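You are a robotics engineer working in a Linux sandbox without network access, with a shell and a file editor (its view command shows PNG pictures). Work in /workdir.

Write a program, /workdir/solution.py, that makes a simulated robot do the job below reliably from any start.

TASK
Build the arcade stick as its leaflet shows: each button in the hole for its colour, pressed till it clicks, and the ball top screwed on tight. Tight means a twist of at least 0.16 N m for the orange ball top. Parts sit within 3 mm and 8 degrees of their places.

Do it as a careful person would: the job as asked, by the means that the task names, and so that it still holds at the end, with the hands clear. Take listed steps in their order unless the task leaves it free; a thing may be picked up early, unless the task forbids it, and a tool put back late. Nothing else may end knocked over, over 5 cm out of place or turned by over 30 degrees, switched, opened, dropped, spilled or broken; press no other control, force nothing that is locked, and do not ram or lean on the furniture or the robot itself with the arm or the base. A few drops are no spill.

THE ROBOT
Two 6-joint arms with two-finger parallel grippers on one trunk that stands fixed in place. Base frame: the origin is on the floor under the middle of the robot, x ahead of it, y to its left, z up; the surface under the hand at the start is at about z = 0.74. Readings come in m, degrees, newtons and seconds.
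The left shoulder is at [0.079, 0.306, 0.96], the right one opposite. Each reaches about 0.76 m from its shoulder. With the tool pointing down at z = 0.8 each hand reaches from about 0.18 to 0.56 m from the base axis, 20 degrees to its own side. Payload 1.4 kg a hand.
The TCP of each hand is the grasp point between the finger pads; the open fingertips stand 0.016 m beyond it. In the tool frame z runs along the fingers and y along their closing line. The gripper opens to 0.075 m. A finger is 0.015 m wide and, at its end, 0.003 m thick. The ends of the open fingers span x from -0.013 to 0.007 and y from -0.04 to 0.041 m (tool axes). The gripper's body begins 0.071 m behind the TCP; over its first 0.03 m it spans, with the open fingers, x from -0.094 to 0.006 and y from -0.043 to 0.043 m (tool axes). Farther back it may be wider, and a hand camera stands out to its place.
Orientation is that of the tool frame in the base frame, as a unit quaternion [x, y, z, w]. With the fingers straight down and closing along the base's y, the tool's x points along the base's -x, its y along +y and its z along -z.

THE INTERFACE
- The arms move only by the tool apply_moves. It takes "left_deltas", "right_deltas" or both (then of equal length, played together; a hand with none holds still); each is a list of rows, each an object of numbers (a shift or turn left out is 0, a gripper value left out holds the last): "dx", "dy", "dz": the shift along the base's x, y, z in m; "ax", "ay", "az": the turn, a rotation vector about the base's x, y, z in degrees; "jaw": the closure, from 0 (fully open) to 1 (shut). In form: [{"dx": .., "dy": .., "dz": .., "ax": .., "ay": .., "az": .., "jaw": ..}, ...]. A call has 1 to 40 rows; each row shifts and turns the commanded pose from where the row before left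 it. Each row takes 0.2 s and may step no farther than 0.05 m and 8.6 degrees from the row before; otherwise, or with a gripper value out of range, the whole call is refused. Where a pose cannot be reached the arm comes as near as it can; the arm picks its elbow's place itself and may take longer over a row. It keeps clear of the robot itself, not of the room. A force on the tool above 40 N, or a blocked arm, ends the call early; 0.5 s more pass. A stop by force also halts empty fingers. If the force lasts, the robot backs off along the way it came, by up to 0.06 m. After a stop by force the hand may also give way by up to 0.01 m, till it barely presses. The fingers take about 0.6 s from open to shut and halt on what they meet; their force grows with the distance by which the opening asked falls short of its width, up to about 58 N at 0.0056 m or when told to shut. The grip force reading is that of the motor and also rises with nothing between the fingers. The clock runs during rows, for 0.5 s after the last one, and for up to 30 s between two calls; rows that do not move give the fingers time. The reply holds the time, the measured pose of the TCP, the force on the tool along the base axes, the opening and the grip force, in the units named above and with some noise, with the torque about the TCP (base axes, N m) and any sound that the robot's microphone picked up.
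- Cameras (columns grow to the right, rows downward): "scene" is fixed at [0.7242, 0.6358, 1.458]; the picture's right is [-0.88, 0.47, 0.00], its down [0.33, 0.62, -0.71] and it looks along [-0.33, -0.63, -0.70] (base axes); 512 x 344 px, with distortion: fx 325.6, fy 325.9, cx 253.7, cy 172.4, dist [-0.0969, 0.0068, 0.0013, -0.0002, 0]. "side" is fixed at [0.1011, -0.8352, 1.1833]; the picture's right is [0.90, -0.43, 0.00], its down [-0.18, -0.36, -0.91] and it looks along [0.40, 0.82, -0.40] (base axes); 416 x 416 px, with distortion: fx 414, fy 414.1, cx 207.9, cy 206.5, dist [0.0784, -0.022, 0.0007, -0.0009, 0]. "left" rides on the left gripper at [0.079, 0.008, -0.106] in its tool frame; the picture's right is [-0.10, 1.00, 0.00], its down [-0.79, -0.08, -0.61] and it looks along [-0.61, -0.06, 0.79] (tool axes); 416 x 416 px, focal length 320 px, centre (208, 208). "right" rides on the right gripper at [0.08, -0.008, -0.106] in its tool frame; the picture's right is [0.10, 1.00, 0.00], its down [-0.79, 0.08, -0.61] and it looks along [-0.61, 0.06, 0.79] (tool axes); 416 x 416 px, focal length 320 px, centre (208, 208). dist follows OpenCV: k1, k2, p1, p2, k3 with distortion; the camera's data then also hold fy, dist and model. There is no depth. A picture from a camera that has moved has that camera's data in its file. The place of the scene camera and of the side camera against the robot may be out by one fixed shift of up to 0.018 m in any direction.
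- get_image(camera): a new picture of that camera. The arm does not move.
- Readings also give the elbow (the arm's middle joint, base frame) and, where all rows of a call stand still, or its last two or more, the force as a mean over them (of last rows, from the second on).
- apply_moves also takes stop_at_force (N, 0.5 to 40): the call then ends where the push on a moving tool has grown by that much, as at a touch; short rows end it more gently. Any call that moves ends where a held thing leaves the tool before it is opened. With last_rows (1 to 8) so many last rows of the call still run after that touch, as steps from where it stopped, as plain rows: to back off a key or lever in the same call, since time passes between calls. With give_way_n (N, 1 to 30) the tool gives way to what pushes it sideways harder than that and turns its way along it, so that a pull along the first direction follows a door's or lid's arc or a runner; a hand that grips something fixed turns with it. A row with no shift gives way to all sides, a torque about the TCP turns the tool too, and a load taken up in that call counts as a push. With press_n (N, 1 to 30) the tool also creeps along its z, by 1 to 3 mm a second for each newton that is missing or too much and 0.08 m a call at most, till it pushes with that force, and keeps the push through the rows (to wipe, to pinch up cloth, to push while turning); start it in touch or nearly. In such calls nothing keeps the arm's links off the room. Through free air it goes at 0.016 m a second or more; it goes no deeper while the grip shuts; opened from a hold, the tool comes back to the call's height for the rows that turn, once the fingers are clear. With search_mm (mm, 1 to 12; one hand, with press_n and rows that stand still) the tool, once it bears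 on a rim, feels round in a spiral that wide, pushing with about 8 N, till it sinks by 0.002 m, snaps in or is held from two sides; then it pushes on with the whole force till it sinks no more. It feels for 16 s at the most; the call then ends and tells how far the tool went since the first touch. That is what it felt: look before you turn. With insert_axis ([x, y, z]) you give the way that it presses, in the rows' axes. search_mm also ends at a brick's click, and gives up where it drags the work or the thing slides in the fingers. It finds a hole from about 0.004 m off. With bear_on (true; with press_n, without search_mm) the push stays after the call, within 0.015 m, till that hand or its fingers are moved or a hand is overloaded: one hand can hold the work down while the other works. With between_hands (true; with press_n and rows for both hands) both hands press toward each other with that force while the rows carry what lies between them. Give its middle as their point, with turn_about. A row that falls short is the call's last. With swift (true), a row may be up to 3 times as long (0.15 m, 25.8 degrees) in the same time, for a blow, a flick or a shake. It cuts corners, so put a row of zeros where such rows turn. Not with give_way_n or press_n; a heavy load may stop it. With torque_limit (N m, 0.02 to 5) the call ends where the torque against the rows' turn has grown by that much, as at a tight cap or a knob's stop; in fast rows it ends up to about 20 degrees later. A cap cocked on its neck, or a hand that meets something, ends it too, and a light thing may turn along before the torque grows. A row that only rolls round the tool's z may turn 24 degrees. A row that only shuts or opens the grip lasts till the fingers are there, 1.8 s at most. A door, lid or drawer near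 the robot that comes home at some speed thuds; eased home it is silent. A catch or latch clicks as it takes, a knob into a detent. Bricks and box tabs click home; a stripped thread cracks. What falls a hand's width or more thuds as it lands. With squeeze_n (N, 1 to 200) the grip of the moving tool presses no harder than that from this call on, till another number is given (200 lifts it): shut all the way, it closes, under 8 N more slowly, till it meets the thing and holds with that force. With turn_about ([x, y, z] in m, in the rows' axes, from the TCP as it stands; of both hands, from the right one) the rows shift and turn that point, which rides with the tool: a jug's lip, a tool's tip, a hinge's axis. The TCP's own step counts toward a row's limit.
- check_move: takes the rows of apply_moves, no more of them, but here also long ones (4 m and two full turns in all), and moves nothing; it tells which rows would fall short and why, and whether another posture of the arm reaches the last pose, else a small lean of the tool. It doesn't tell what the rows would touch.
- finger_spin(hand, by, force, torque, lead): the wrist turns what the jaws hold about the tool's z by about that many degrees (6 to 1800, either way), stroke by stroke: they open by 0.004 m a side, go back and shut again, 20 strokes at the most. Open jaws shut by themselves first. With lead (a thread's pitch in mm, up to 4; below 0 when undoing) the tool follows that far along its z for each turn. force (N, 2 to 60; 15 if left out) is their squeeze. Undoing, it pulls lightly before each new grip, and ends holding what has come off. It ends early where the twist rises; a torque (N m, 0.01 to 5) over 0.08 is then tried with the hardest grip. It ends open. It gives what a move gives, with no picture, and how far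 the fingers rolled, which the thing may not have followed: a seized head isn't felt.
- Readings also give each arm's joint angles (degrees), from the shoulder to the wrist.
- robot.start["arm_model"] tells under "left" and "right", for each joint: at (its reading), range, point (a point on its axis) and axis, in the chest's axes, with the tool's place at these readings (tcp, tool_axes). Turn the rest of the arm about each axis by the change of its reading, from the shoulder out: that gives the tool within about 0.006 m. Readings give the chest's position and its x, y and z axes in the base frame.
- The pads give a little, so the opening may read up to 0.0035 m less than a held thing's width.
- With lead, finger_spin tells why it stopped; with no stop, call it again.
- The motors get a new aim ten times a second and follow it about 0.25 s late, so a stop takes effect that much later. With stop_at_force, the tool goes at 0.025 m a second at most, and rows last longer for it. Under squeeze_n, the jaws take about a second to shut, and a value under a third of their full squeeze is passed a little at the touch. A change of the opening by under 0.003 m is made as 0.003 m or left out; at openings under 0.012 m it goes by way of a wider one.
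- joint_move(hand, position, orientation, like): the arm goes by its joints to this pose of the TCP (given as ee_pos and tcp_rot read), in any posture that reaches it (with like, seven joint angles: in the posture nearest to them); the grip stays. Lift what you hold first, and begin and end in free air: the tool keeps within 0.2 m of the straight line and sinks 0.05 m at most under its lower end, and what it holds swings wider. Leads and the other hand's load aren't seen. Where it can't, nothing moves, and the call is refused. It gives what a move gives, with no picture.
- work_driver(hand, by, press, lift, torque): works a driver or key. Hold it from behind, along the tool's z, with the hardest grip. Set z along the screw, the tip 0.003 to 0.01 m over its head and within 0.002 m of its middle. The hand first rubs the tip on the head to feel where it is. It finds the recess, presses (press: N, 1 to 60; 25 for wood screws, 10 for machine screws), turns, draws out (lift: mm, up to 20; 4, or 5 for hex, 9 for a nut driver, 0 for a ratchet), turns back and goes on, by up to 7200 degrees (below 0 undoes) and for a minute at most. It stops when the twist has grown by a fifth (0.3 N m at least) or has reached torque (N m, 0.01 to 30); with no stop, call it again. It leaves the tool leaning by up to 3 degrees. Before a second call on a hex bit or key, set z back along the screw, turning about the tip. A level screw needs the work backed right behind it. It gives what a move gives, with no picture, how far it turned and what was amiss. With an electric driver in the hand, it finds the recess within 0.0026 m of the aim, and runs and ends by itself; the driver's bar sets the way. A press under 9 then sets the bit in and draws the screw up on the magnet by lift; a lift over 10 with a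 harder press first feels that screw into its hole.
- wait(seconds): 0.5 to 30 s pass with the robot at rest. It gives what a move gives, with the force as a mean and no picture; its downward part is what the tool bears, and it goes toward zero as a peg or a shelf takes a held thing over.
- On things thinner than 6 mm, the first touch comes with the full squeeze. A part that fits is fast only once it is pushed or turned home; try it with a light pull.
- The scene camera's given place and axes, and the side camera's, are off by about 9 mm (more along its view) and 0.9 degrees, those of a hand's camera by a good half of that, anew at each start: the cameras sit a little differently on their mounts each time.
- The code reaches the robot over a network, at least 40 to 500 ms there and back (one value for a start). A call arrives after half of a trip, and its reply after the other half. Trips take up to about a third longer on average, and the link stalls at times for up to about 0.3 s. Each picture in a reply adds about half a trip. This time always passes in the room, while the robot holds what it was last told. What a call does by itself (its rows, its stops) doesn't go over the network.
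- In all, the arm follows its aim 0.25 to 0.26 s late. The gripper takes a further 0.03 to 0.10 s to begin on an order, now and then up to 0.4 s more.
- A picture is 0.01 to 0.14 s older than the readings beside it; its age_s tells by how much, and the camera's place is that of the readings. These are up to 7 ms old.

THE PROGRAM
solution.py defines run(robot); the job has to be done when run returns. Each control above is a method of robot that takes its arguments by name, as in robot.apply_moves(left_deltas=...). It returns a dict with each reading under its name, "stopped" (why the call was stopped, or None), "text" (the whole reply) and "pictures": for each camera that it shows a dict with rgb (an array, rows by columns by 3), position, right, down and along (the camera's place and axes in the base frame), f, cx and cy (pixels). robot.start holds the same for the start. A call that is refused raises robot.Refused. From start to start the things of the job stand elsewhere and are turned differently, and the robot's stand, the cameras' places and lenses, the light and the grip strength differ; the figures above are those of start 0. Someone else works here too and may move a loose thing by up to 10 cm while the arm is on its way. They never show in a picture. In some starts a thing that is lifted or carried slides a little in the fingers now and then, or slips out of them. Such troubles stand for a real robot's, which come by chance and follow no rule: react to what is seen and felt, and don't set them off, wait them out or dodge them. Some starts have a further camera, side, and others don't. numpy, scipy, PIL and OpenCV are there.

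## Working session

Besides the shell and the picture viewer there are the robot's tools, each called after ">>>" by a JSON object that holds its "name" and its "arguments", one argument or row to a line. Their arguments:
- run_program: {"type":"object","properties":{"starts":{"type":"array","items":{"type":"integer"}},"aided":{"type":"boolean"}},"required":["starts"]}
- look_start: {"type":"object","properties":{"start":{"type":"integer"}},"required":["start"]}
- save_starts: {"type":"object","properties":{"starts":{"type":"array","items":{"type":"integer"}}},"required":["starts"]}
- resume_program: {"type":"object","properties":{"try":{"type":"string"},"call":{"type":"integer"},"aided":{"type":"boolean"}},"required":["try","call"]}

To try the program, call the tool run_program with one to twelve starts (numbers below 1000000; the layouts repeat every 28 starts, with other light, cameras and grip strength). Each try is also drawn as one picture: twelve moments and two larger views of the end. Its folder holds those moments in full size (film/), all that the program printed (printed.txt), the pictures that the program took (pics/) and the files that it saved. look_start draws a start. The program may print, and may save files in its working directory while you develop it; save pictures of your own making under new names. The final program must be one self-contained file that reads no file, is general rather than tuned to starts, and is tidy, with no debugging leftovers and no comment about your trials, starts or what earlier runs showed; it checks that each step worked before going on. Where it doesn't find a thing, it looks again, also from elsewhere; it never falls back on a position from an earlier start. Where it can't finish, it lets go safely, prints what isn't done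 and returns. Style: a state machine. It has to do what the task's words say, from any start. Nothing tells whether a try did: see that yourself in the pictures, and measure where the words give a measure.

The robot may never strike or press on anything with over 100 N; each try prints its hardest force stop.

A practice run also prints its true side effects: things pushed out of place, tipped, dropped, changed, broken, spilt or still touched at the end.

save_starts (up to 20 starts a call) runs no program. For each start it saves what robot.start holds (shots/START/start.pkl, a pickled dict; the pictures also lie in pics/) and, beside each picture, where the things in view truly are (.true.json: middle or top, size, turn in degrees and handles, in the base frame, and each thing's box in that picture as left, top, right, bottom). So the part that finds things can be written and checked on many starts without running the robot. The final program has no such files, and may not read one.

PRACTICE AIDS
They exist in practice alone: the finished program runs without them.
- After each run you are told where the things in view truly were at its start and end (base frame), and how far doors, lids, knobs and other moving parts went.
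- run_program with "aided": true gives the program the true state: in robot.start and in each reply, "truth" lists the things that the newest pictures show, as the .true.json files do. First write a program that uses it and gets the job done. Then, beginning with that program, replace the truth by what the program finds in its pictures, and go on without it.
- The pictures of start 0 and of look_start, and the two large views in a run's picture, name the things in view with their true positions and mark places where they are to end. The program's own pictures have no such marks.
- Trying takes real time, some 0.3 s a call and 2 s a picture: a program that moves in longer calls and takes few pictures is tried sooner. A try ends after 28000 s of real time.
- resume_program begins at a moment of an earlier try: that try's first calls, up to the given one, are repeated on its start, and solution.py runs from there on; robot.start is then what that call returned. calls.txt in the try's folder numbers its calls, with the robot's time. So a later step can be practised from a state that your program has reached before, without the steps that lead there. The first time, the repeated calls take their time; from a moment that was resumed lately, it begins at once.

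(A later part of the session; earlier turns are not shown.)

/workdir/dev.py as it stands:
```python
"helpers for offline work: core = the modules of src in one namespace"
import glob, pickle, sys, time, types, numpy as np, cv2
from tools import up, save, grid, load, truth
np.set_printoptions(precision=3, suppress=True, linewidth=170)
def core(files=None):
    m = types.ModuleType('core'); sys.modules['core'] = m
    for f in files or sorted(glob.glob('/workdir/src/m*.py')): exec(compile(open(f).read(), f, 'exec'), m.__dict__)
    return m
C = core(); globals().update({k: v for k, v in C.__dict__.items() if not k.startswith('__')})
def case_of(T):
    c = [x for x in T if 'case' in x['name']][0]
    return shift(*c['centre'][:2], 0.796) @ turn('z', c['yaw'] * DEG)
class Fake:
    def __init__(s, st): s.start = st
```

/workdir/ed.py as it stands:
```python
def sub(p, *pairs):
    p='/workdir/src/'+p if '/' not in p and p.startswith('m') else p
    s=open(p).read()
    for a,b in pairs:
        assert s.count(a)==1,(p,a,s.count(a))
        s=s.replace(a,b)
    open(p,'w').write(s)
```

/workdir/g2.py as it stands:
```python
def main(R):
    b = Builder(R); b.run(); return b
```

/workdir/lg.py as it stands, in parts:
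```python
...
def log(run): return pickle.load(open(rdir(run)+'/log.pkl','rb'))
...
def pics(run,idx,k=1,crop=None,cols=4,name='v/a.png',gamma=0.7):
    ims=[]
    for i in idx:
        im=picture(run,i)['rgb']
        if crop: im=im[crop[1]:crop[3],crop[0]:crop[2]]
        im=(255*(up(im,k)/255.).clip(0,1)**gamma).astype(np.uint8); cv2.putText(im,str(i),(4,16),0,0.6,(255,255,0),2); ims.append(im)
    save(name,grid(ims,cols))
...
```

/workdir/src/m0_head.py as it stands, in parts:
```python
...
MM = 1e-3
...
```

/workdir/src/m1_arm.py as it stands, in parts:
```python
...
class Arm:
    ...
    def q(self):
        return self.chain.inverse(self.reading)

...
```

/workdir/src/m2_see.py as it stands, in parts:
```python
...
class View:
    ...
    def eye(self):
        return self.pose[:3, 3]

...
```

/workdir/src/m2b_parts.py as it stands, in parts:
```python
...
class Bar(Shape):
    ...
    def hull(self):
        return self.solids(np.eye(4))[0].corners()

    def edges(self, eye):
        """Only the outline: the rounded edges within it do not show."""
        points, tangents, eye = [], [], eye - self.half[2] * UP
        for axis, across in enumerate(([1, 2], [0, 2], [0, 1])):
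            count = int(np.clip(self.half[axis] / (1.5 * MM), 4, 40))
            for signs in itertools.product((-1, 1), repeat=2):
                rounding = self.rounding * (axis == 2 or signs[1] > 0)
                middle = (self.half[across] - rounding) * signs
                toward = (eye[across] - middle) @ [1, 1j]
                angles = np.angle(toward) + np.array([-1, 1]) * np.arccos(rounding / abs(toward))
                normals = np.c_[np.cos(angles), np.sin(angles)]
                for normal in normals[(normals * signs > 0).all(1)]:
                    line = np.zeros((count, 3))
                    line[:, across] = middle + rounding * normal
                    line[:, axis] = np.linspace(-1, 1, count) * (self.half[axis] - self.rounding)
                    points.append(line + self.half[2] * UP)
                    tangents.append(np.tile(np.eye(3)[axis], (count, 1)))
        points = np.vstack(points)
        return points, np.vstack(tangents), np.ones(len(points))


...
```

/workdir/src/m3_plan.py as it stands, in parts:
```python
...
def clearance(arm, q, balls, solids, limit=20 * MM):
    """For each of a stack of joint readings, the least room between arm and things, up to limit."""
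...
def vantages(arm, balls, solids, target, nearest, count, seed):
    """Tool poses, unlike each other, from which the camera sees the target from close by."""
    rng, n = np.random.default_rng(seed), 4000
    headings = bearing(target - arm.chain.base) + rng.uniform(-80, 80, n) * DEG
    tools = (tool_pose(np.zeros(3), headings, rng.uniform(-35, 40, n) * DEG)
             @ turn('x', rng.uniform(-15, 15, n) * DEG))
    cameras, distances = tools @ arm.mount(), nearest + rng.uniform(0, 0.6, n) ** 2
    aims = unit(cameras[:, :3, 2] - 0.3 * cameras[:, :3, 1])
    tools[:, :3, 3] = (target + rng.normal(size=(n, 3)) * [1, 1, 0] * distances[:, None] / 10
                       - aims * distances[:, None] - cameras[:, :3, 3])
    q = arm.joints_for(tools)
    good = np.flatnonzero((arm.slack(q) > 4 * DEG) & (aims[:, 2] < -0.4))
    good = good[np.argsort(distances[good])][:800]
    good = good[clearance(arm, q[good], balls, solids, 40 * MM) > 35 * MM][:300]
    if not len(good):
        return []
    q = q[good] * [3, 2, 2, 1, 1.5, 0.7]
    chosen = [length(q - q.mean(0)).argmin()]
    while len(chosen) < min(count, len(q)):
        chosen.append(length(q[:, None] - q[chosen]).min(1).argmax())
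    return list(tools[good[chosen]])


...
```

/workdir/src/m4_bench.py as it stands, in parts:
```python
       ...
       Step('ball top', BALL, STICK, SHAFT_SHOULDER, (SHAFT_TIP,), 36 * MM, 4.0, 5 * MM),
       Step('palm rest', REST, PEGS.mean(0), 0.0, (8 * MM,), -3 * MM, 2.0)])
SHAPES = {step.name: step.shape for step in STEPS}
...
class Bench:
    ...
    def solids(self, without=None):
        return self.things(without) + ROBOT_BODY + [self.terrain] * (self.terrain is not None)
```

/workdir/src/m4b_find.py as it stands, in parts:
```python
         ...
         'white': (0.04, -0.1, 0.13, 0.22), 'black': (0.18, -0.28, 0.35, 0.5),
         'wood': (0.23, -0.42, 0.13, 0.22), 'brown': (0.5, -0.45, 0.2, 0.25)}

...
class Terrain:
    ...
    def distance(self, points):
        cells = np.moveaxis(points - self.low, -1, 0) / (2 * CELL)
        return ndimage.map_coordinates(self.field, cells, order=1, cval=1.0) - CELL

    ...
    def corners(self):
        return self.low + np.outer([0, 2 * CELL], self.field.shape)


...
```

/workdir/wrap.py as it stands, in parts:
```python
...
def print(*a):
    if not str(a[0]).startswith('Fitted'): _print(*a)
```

```bash
cd /workdir && cat > tt.py <<'E'
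from lg import *
# tt.py RUN NAME a b: how the truth of a thing changes
L=log(sys.argv[1]); last={}
for i in range(int(sys.argv[3]),min(int(sys.argv[4])+1,len(L))):
    T=[(t['centre'],t['yaw'],t['tilt']) for t in L[i][2].get('truth',[]) if sys.argv[2] in t['name']] if L[i][0] in('get_image','start') else []
    for t in T:
        k=str(t[0])+str(t[2])
        if k not in last: print(i,t); last[k]=1
E
python3 tt.py 030_start6 purple 0 140; python3 lg.py calls 030_start6 119 123; python3 tt.py 030_start5 cover 340 400;  python3 lg.py calls 030_start5 354 362; sed -n '/^358-359/,/dust washer/p' runs/030_start5/trace.txt; sed -n '/=== palm rest/,$p' runs/030_start5/trace.txt; python3 tt.py 030_start5 palm 500 680
```

```text
0 ([0.44, 0.125, 0.756], -180.0, 0)
122 ([0.44, 0.185, 0.756], -173.0, 0)
119 r 13 d [-0.2  0.7  2.6]  p [528.2   2.4 827.3] F [-2.3, -0.9, -0.8] Tz 0.02 w 0.0 heard: snap
120 r 6 d [-2.3 -1.2 33.2]  p [527.7   1.4 858.7] F [-0.5, 0.3, -0.9] Tz 0.02 w 0.0
121 r 8 d [-99.3 116.3 -34.4] jaw 0.47 p [430.5 117.4 830.6] F [-2.4, -4.2, 0.8] Tz -0.04 w 40.0
122 get_image
123 r 1 d [ 1.3 -1.   2.7]  p [429.8 117.  830.8] F [0.0, -0.2, 0.4] Tz 0.0 w 40.0
345 ([0.417, 0.073, 0.755], 178.0, 0)
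365 ([0.445, -0.029, 0.811], 171.0, 0)
397 ([0.476, -0.036, 0.862], -147.0, 1)
354 r 11 d [ -2.3  -1.  -26.1]  p [410.   86.1 779. ] F [0.6, -0.4, 0.0] Tz -0.02 w 26.1
355 get_image
356 r 1 d [0.7 0.9 4.1]  p [409.9  86.7 779.7] F [1.4, 0.4, -0.5] Tz 0.02 w 26.1
357 r 1 d [0. 0. 0.] jaw 1.00 p [409.5  86.1 777.5] F [0.4, -0.1, 0.1] Tz -0.01 w 13.0
358 r 6 d [-3.  -3.5 48.2]  p [406.3  81.2 821.4] F [0.3, 0.5, -0.2] Tz -0.01 w 12.8
359 r 17 d [  70.  -109.5   73.4]  p [444.4 -43.4 933.7] F [-0.2, 0.5, 0.2] Tz -0.01 w 0.0 stopped in row 11 (right hand): the held thing left the tool
360 r 1 d [0. 0. 0.]  p [444.9 -43.1 932.9] F [0.5, 0.1, 0.2] Tz 0.01 w 0.0
361 r 1 d [0. 0. 0.] jaw 0.84 p [444.4 -43.1 933.2] F [-0.2, -0.4, -0.2] Tz 0.0 w 11.9
362 r 6 d [ 0.   0.3 -0.5]  p [444.4 -43.1 933.2] F [-0.2, 0.1, -0.1] Tz 0.0 w 11.9
358-359 bring 1s  SETBACK the right arm stopped in row 11 (right hand): the held thing left the tool; the commanded pose is now the measured one
359-365 recover 2s  
366    colour black False [ 0.05 -0.02] -0.02
366    colour black False [ 0.03 -0.03] 0.02
368    colour black False [ 0.03 -0.07] -0.01
368    colour black False [ 0.06 -0.03] 0.04
370    colour black False [ 0.03 -0.04] 0.68
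370    colour black False [ 0.31 -0.43] 0.32
373    colour black False [ 0.05 -0.05] -0.00
373    colour black False [ 0.03 -0.02] -0.03
365-381 search 15s 0.22/1.2 0.18/1.9 0.34/2.0 0.42/2.0 0.18/3.2 0.29/5.3 
381-381 choose 0s  === shaft cover 
381-385 study 4s 0.42/1.3 0.19/2.1 0.31/1.8 0.28/3.3 0.30/2.4 0.28/3.3 
385-385 plan 7s  right cost 1.1 lean 10 direct
385-394 pick 5s 0.58/0.3 0.63/1.8 0.62/1.3 
394-403 bring 5s 0.47/2.1 
404    colour black True [ 0.   -0.07] -0.52
404    colour black True [ 0.   -0.07] -0.52
403-404 inspect 1s 0.47/0.5 0.47/1.6 
404-404 choose 0s  === dust washer 
557-557 choose 0s  === palm rest 
557-564 study 5s 0.63/0.6 0.85/0.7 
564-564 plan 20s  left cost 16.8 lean 15 direct
564-575 pick 8s 0.57/1.5 0.57/1.1 0.65/1.1 0.63/2.8 
575-581 put_aside 7s 0.70/2.2 
581-581 choose 0s  === palm rest 
581-581 plan 0s  left cost 14.3 lean 15 direct
581-592 pick 4s 0.70/0.8 0.67/2.5 0.60/1.1 0.58/2.8 
592-598 put_aside 4s 0.72/1.7 
598-598 choose 0s  === palm rest 
598-598 plan 0s  left cost 14.3 lean 15 direct
598-607 pick 3s 0.72/0.8 0.71/2.0 0.60/0.9 SETBACK the left arm stopped in row 6 (left hand): the held thing left the tool; the commanded pose is now the measured one
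607-614 recover 3s  
614-623 search 8s 0.85/0.7 0.87/2.6 0.71/1.7 
623-623 choose 0s  === palm rest 
623-627 study 3s  SETBACK the palm rest is not where it was seen
627-633 recover 4s  
633-642 search 8s 0.86/1.4 0.77/1.6 0.86/2.2 
642-642 choose 0s  === palm rest 
642-646 study 3s 0.79/0.3 
646-646 plan 0s  left cost 14.2 lean 15 direct
646-655 pick 5s 0.70/1.8 0.63/2.1 0.61/1.9 
655-664 bring 7s 0.73/0.6 
665    colour brown True [ 0.39 -0.36] 0.01
665    colour brown True [ 0.42 -0.3 ] -0.56
671    colour brown True [ 0.29 -0.19] 0.21
671    colour brown True [ 0.29 -0.19] 0.21
664-671 inspect 7s 0.64/1.8 0.77/2.4 0.82/1.7 0.82/2.2 
671-676 finish 3s  
539 ([0.593, 0.346, 0.748], -98.0, 0)
577 ([0.431, 0.297, 0.793], -179.0, 1)
583 ([0.441, 0.295, 0.748], 180.0, 0)
594 ([0.429, 0.294, 0.793], 180.0, 1)
600 ([0.436, 0.295, 0.748], 179.0, 0)
614 ([0.428, 0.297, 0.748], 179.0, 0)
659 ([0.389, -0.126, 0.816], 90.0, 1)
665 ([0.391, -0.129, 0.804], 90.0, 0)
```

```bash
cd /workdir && python3 lg.py calls 030_start5 600 609 | cut -c1-200; python3 lg.py calls 030_start5 623 627 | cut -c1-200; python3 - <<'E'
from lg import *
import collections
for s in range(1,7):
    L=log('030_start%d'%s); print(s,[(i,r['heard']) for i,(n,k,r) in enumerate(L) if r.get('heard')])
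pics('030_start5',[594,600,602,604,614,625,627,659])
E
```

```text
600 get_image
601 l 12 d [  0.4  -0.4 -28.6]  p [405.  295.1 782.9] F [0.0, -0.2, 0.1] Tz 0.02 w 51.6
602 get_image
603 l 10 d [  0.2  -0.6 -22.5]  p [405.2 294.2 759.8] F [0.2, 0.3, 0.0] Tz 0.02 w 51.6
604 get_image
605 l 1 d [ 3.1 -0.5  0.5]  p [407.2 293.7 760.4] F [0.1, 0.3, 0.2] Tz 0.02 w 51.6
606 l 1 d [0. 0. 0.] jaw 1.00 p [408.8 294.  760.8] F [0.5, -0.3, 0.2] Tz 0.03 w 39.4
607 l 6 d [-2.   0.2 50.5]  p [404.5 292.9 807.1] F [-0.3, 1.0, -0.5] Tz -0.01 w 0.0 stopped in row 6 (left hand): the held thing left the tool
608 l 1 d [0. 0. 0.]  p [404.4 293.4 806.8] F [0.0, 0.0, 0.0] Tz 0.01 w 0.0
609 l 1 d [0. 0. 0.] jaw 0.84 p [404.4 293.6 806.9] F [-0.5, 0.2, 0.2] Tz -0.02 w 11.9
623 get_image
624 l 26 d [-50.2 -96.5  23.7] jaw 0.00 p [410.6 287.5 870.2] F [1.7, 0.1, 0.1] Tz 0.01 w 74.8
625 get_image
626 l 30 d [ 63.7 128.1 -25.5] jaw 0.00 p [473.9 416.4 845. ] F [-0.7, -0.2, -0.2] Tz -0.03 w 74.8
627 get_image
1 [(121, 'snap'), (147, 'snap'), (170, 'snap'), (194, 'snap'), (216, 'snap'), (241, 'snap'), (265, 'snap'), (287, 'snap'), (309, 'snap'), (350, 'snap')]
2 [(117, 'snap'), (139, 'snap'), (168, 'snap'), (193, 'snap'), (217, 'snap'), (241, 'snap'), (265, 'snap'), (291, 'snap'), (313, 'snap'), (338, 'snap')]
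3 [(119, 'snap'), (141, 'snap'), (163, 'snap'), (185, 'snap'), (207, 'snap'), (231, 'snap'), (274, 'snap'), (296, 'snap'), (318, 'snap'), (361, 'snap')]
4 [(121, 'snap'), (144, 'snap'), (169, 'snap'), (192, 'snap'), (218, 'snap'), (240, 'snap'), (264, 'snap'), (288, 'snap'), (328, 'snap'), (355, 'snap')]
5 [(121, 'snap'), (153, 'snap'), (175, 'snap'), (197, 'snap'), (231, 'snap'), (253, 'snap'), (275, 'snap'), (297, 'snap'), (319, 'snap'), (341, 'snap')]
6 [(119, 'snap'), (160, 'snap'), (182, 'snap'), (204, 'snap'), (226, 'snap'), (248, 'snap'), (271, 'snap'), (293, 'snap'), (315, 'snap'), (355, 'snap')]
```

View /workdir/v/a.png

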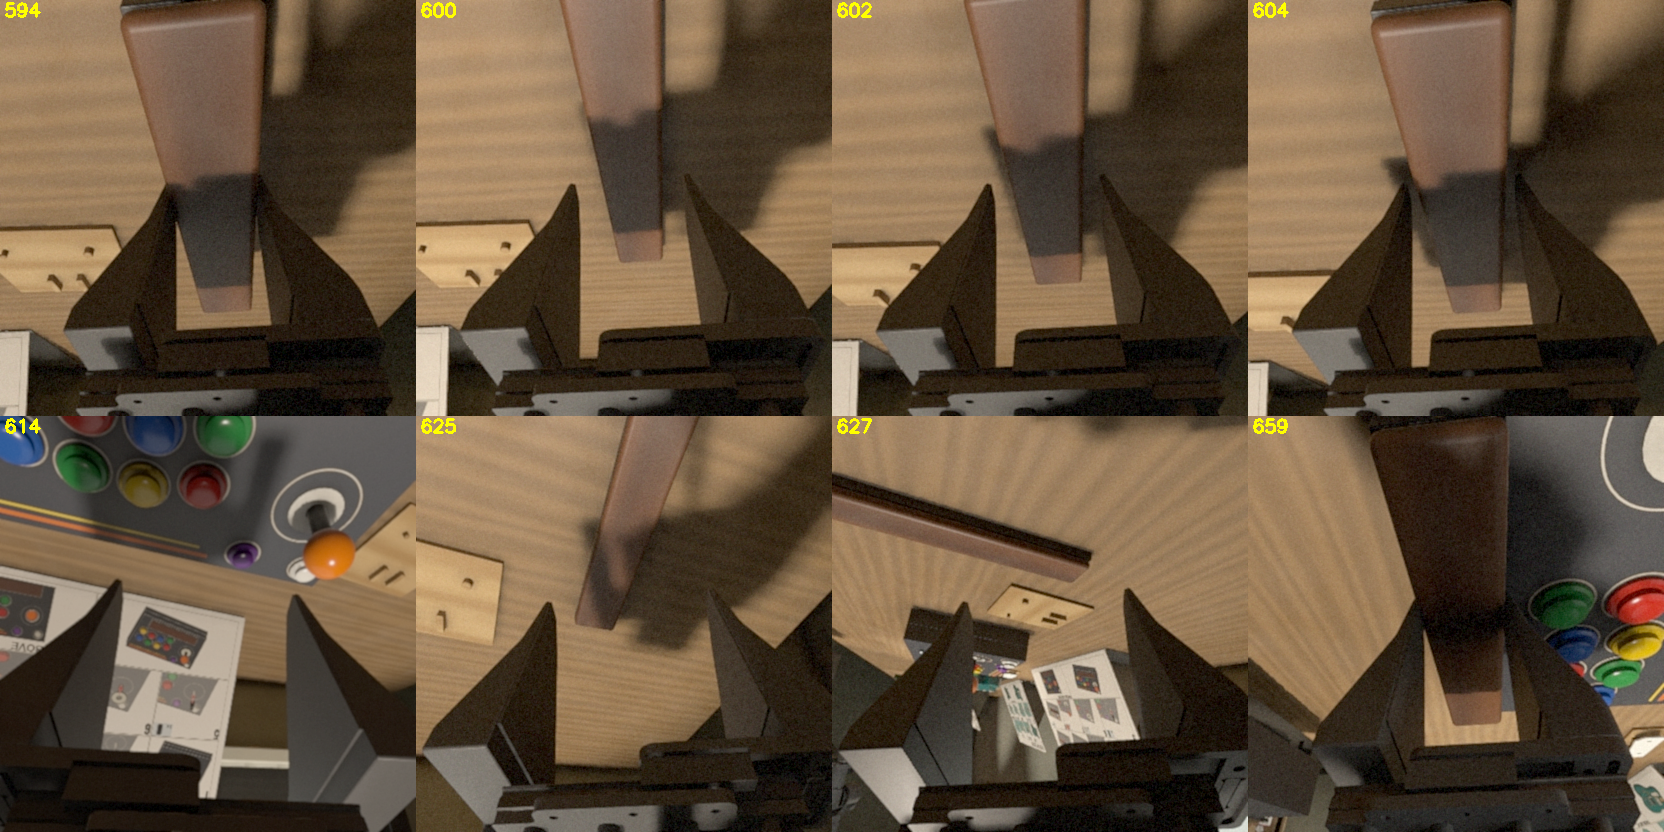

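```bash
cd /workdir && python3 - <<'E'
from ed import sub
sub('m3_plan.py',
("""    good = good[np.argsort(distances[good])][:800]
    good = good[clearance(arm, q[good], balls, solids, 40 * MM) > 35 * MM][:300]
    if not len(good):
        return []
""","""    nearest_first, good = good[np.argsort(distances[good])], []
    for batch in np.array_split(nearest_first, len(nearest_first) // 400 + 1) if len(nearest_first) else []:
        batch = batch[clearance(arm, q[batch], balls, solids, 40 * MM) > 35 * MM]
        rays = target - aims[batch, None] * np.linspace(35 * MM, distances[batch], 10).T[..., None]
        good += list(batch[np.min([solid.distance(rays) for solid in solids], (0, 2)) > 0])
        if len(good) > 120:
            break
    if not good:
        return []
"""),
("    return list(tools[good[chosen]])","    return list(tools[good][chosen])"))
sub('m2b_parts.py',
("        return self.solids(np.eye(4))[0].corners()\n","""        x, y, z = self.half
        return np.array(list(itertools.product(np.linspace(-x, x, 12), (-y, y), (0, 2 * z))))
"""),
("np.arccos(rounding / abs(toward))","np.arccos(min(rounding / abs(toward), 1))"))
sub('m4_bench.py',("(8 * MM,), -3 * MM, 2.0)","(8 * MM,), 0.0, 2.0)"))
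sub('m4b_find.py',("'brown': (0.5, -0.45, 0.2, 0.25)","'brown': (0.3, -0.22, 0.2, 0.25)"))
E
grep -n "hull()" src/*.py | wc -l; grep -h "colour brown" runs/030*/trace.txt | awk '{print $4,$5,$6,$7,$8}' | sort | uniq | tr '\n' ';'; echo; grep -h "colour white\|colour black" runs/030*/trace.txt | awk '{print $3,$4,$NF}' | sort | uniq | tr '\n' ';'; sh gb.sh g2.py
```

```text
11
False [ 0.13 -0.06] 0.11;False [ 0.18 -0.13] -0.43;False [ 0.19 -0.07] -0.03;False [ 0.19 -0.18] 0.15;False [ 0.2 -0.08] 0.25;False [ 0.2 -0.18] -0.19;False [ 0.2 -0.18] -0.32;False [ 0.2 -0.19] 0.35;False [ 0.21 -0.09] 0.28;False [ 0.21 -0.13] 0.21;False [ 0.21 -0.14] 0.23;False [ 0.22 -0.13] 0.19;False [ 0.22 -0.15] 0.19;False [ 0.24 -0.1 ];False [ 0.24 -0.14] 0.29;False [ 0.24 -0.2 ];False [ 0.25 -0.15] 0.27;False [ 0.25 -0.16] 0.38;False [ 0.27 -0.16] 0.08;True [ 0.26 -0.21] 0.38;True [ 0.27 -0.21] 0.36;True [ 0.28 -0.2 ];True [ 0.28 -0.24] 0.82;True [ 0.29 -0.19] 0.21;True [ 0.29 -0.26] 0.83;True [ 0.31 -0.19] 0.04;True [ 0.34 -0.19] 0.52;True [ 0.39 -0.36] 0.01;True [ 0.41 -0.37] 0.07;True [ 0.42 -0.3 ];True [ 0.43 -0.37] -0.43;True [ 0.43 -0.42] -0.04;True [ 0.44 -0.39] 0.08;
black False -0.00;black False -0.01;black False -0.02;black False -0.03;black False 0.02;black False 0.04;black False 0.32;black False 0.68;black True -0.21;black True -0.22;black True -0.25;black True -0.28;black True -0.32;black True -0.44;black True -0.52;black True -0.66;black True -0.69;black True -0.85;black True -1.01;white True 0.47;white True 0.59;white True 0.65;white True 0.66;white True 0.71;white True 0.76;white True 0.80;white True 0.94;white True 1.12;white True 1.20;white True 1.31;white True 1.36;white True 1.38;white True 1.53;white True 1.83;white True 1.86;
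```

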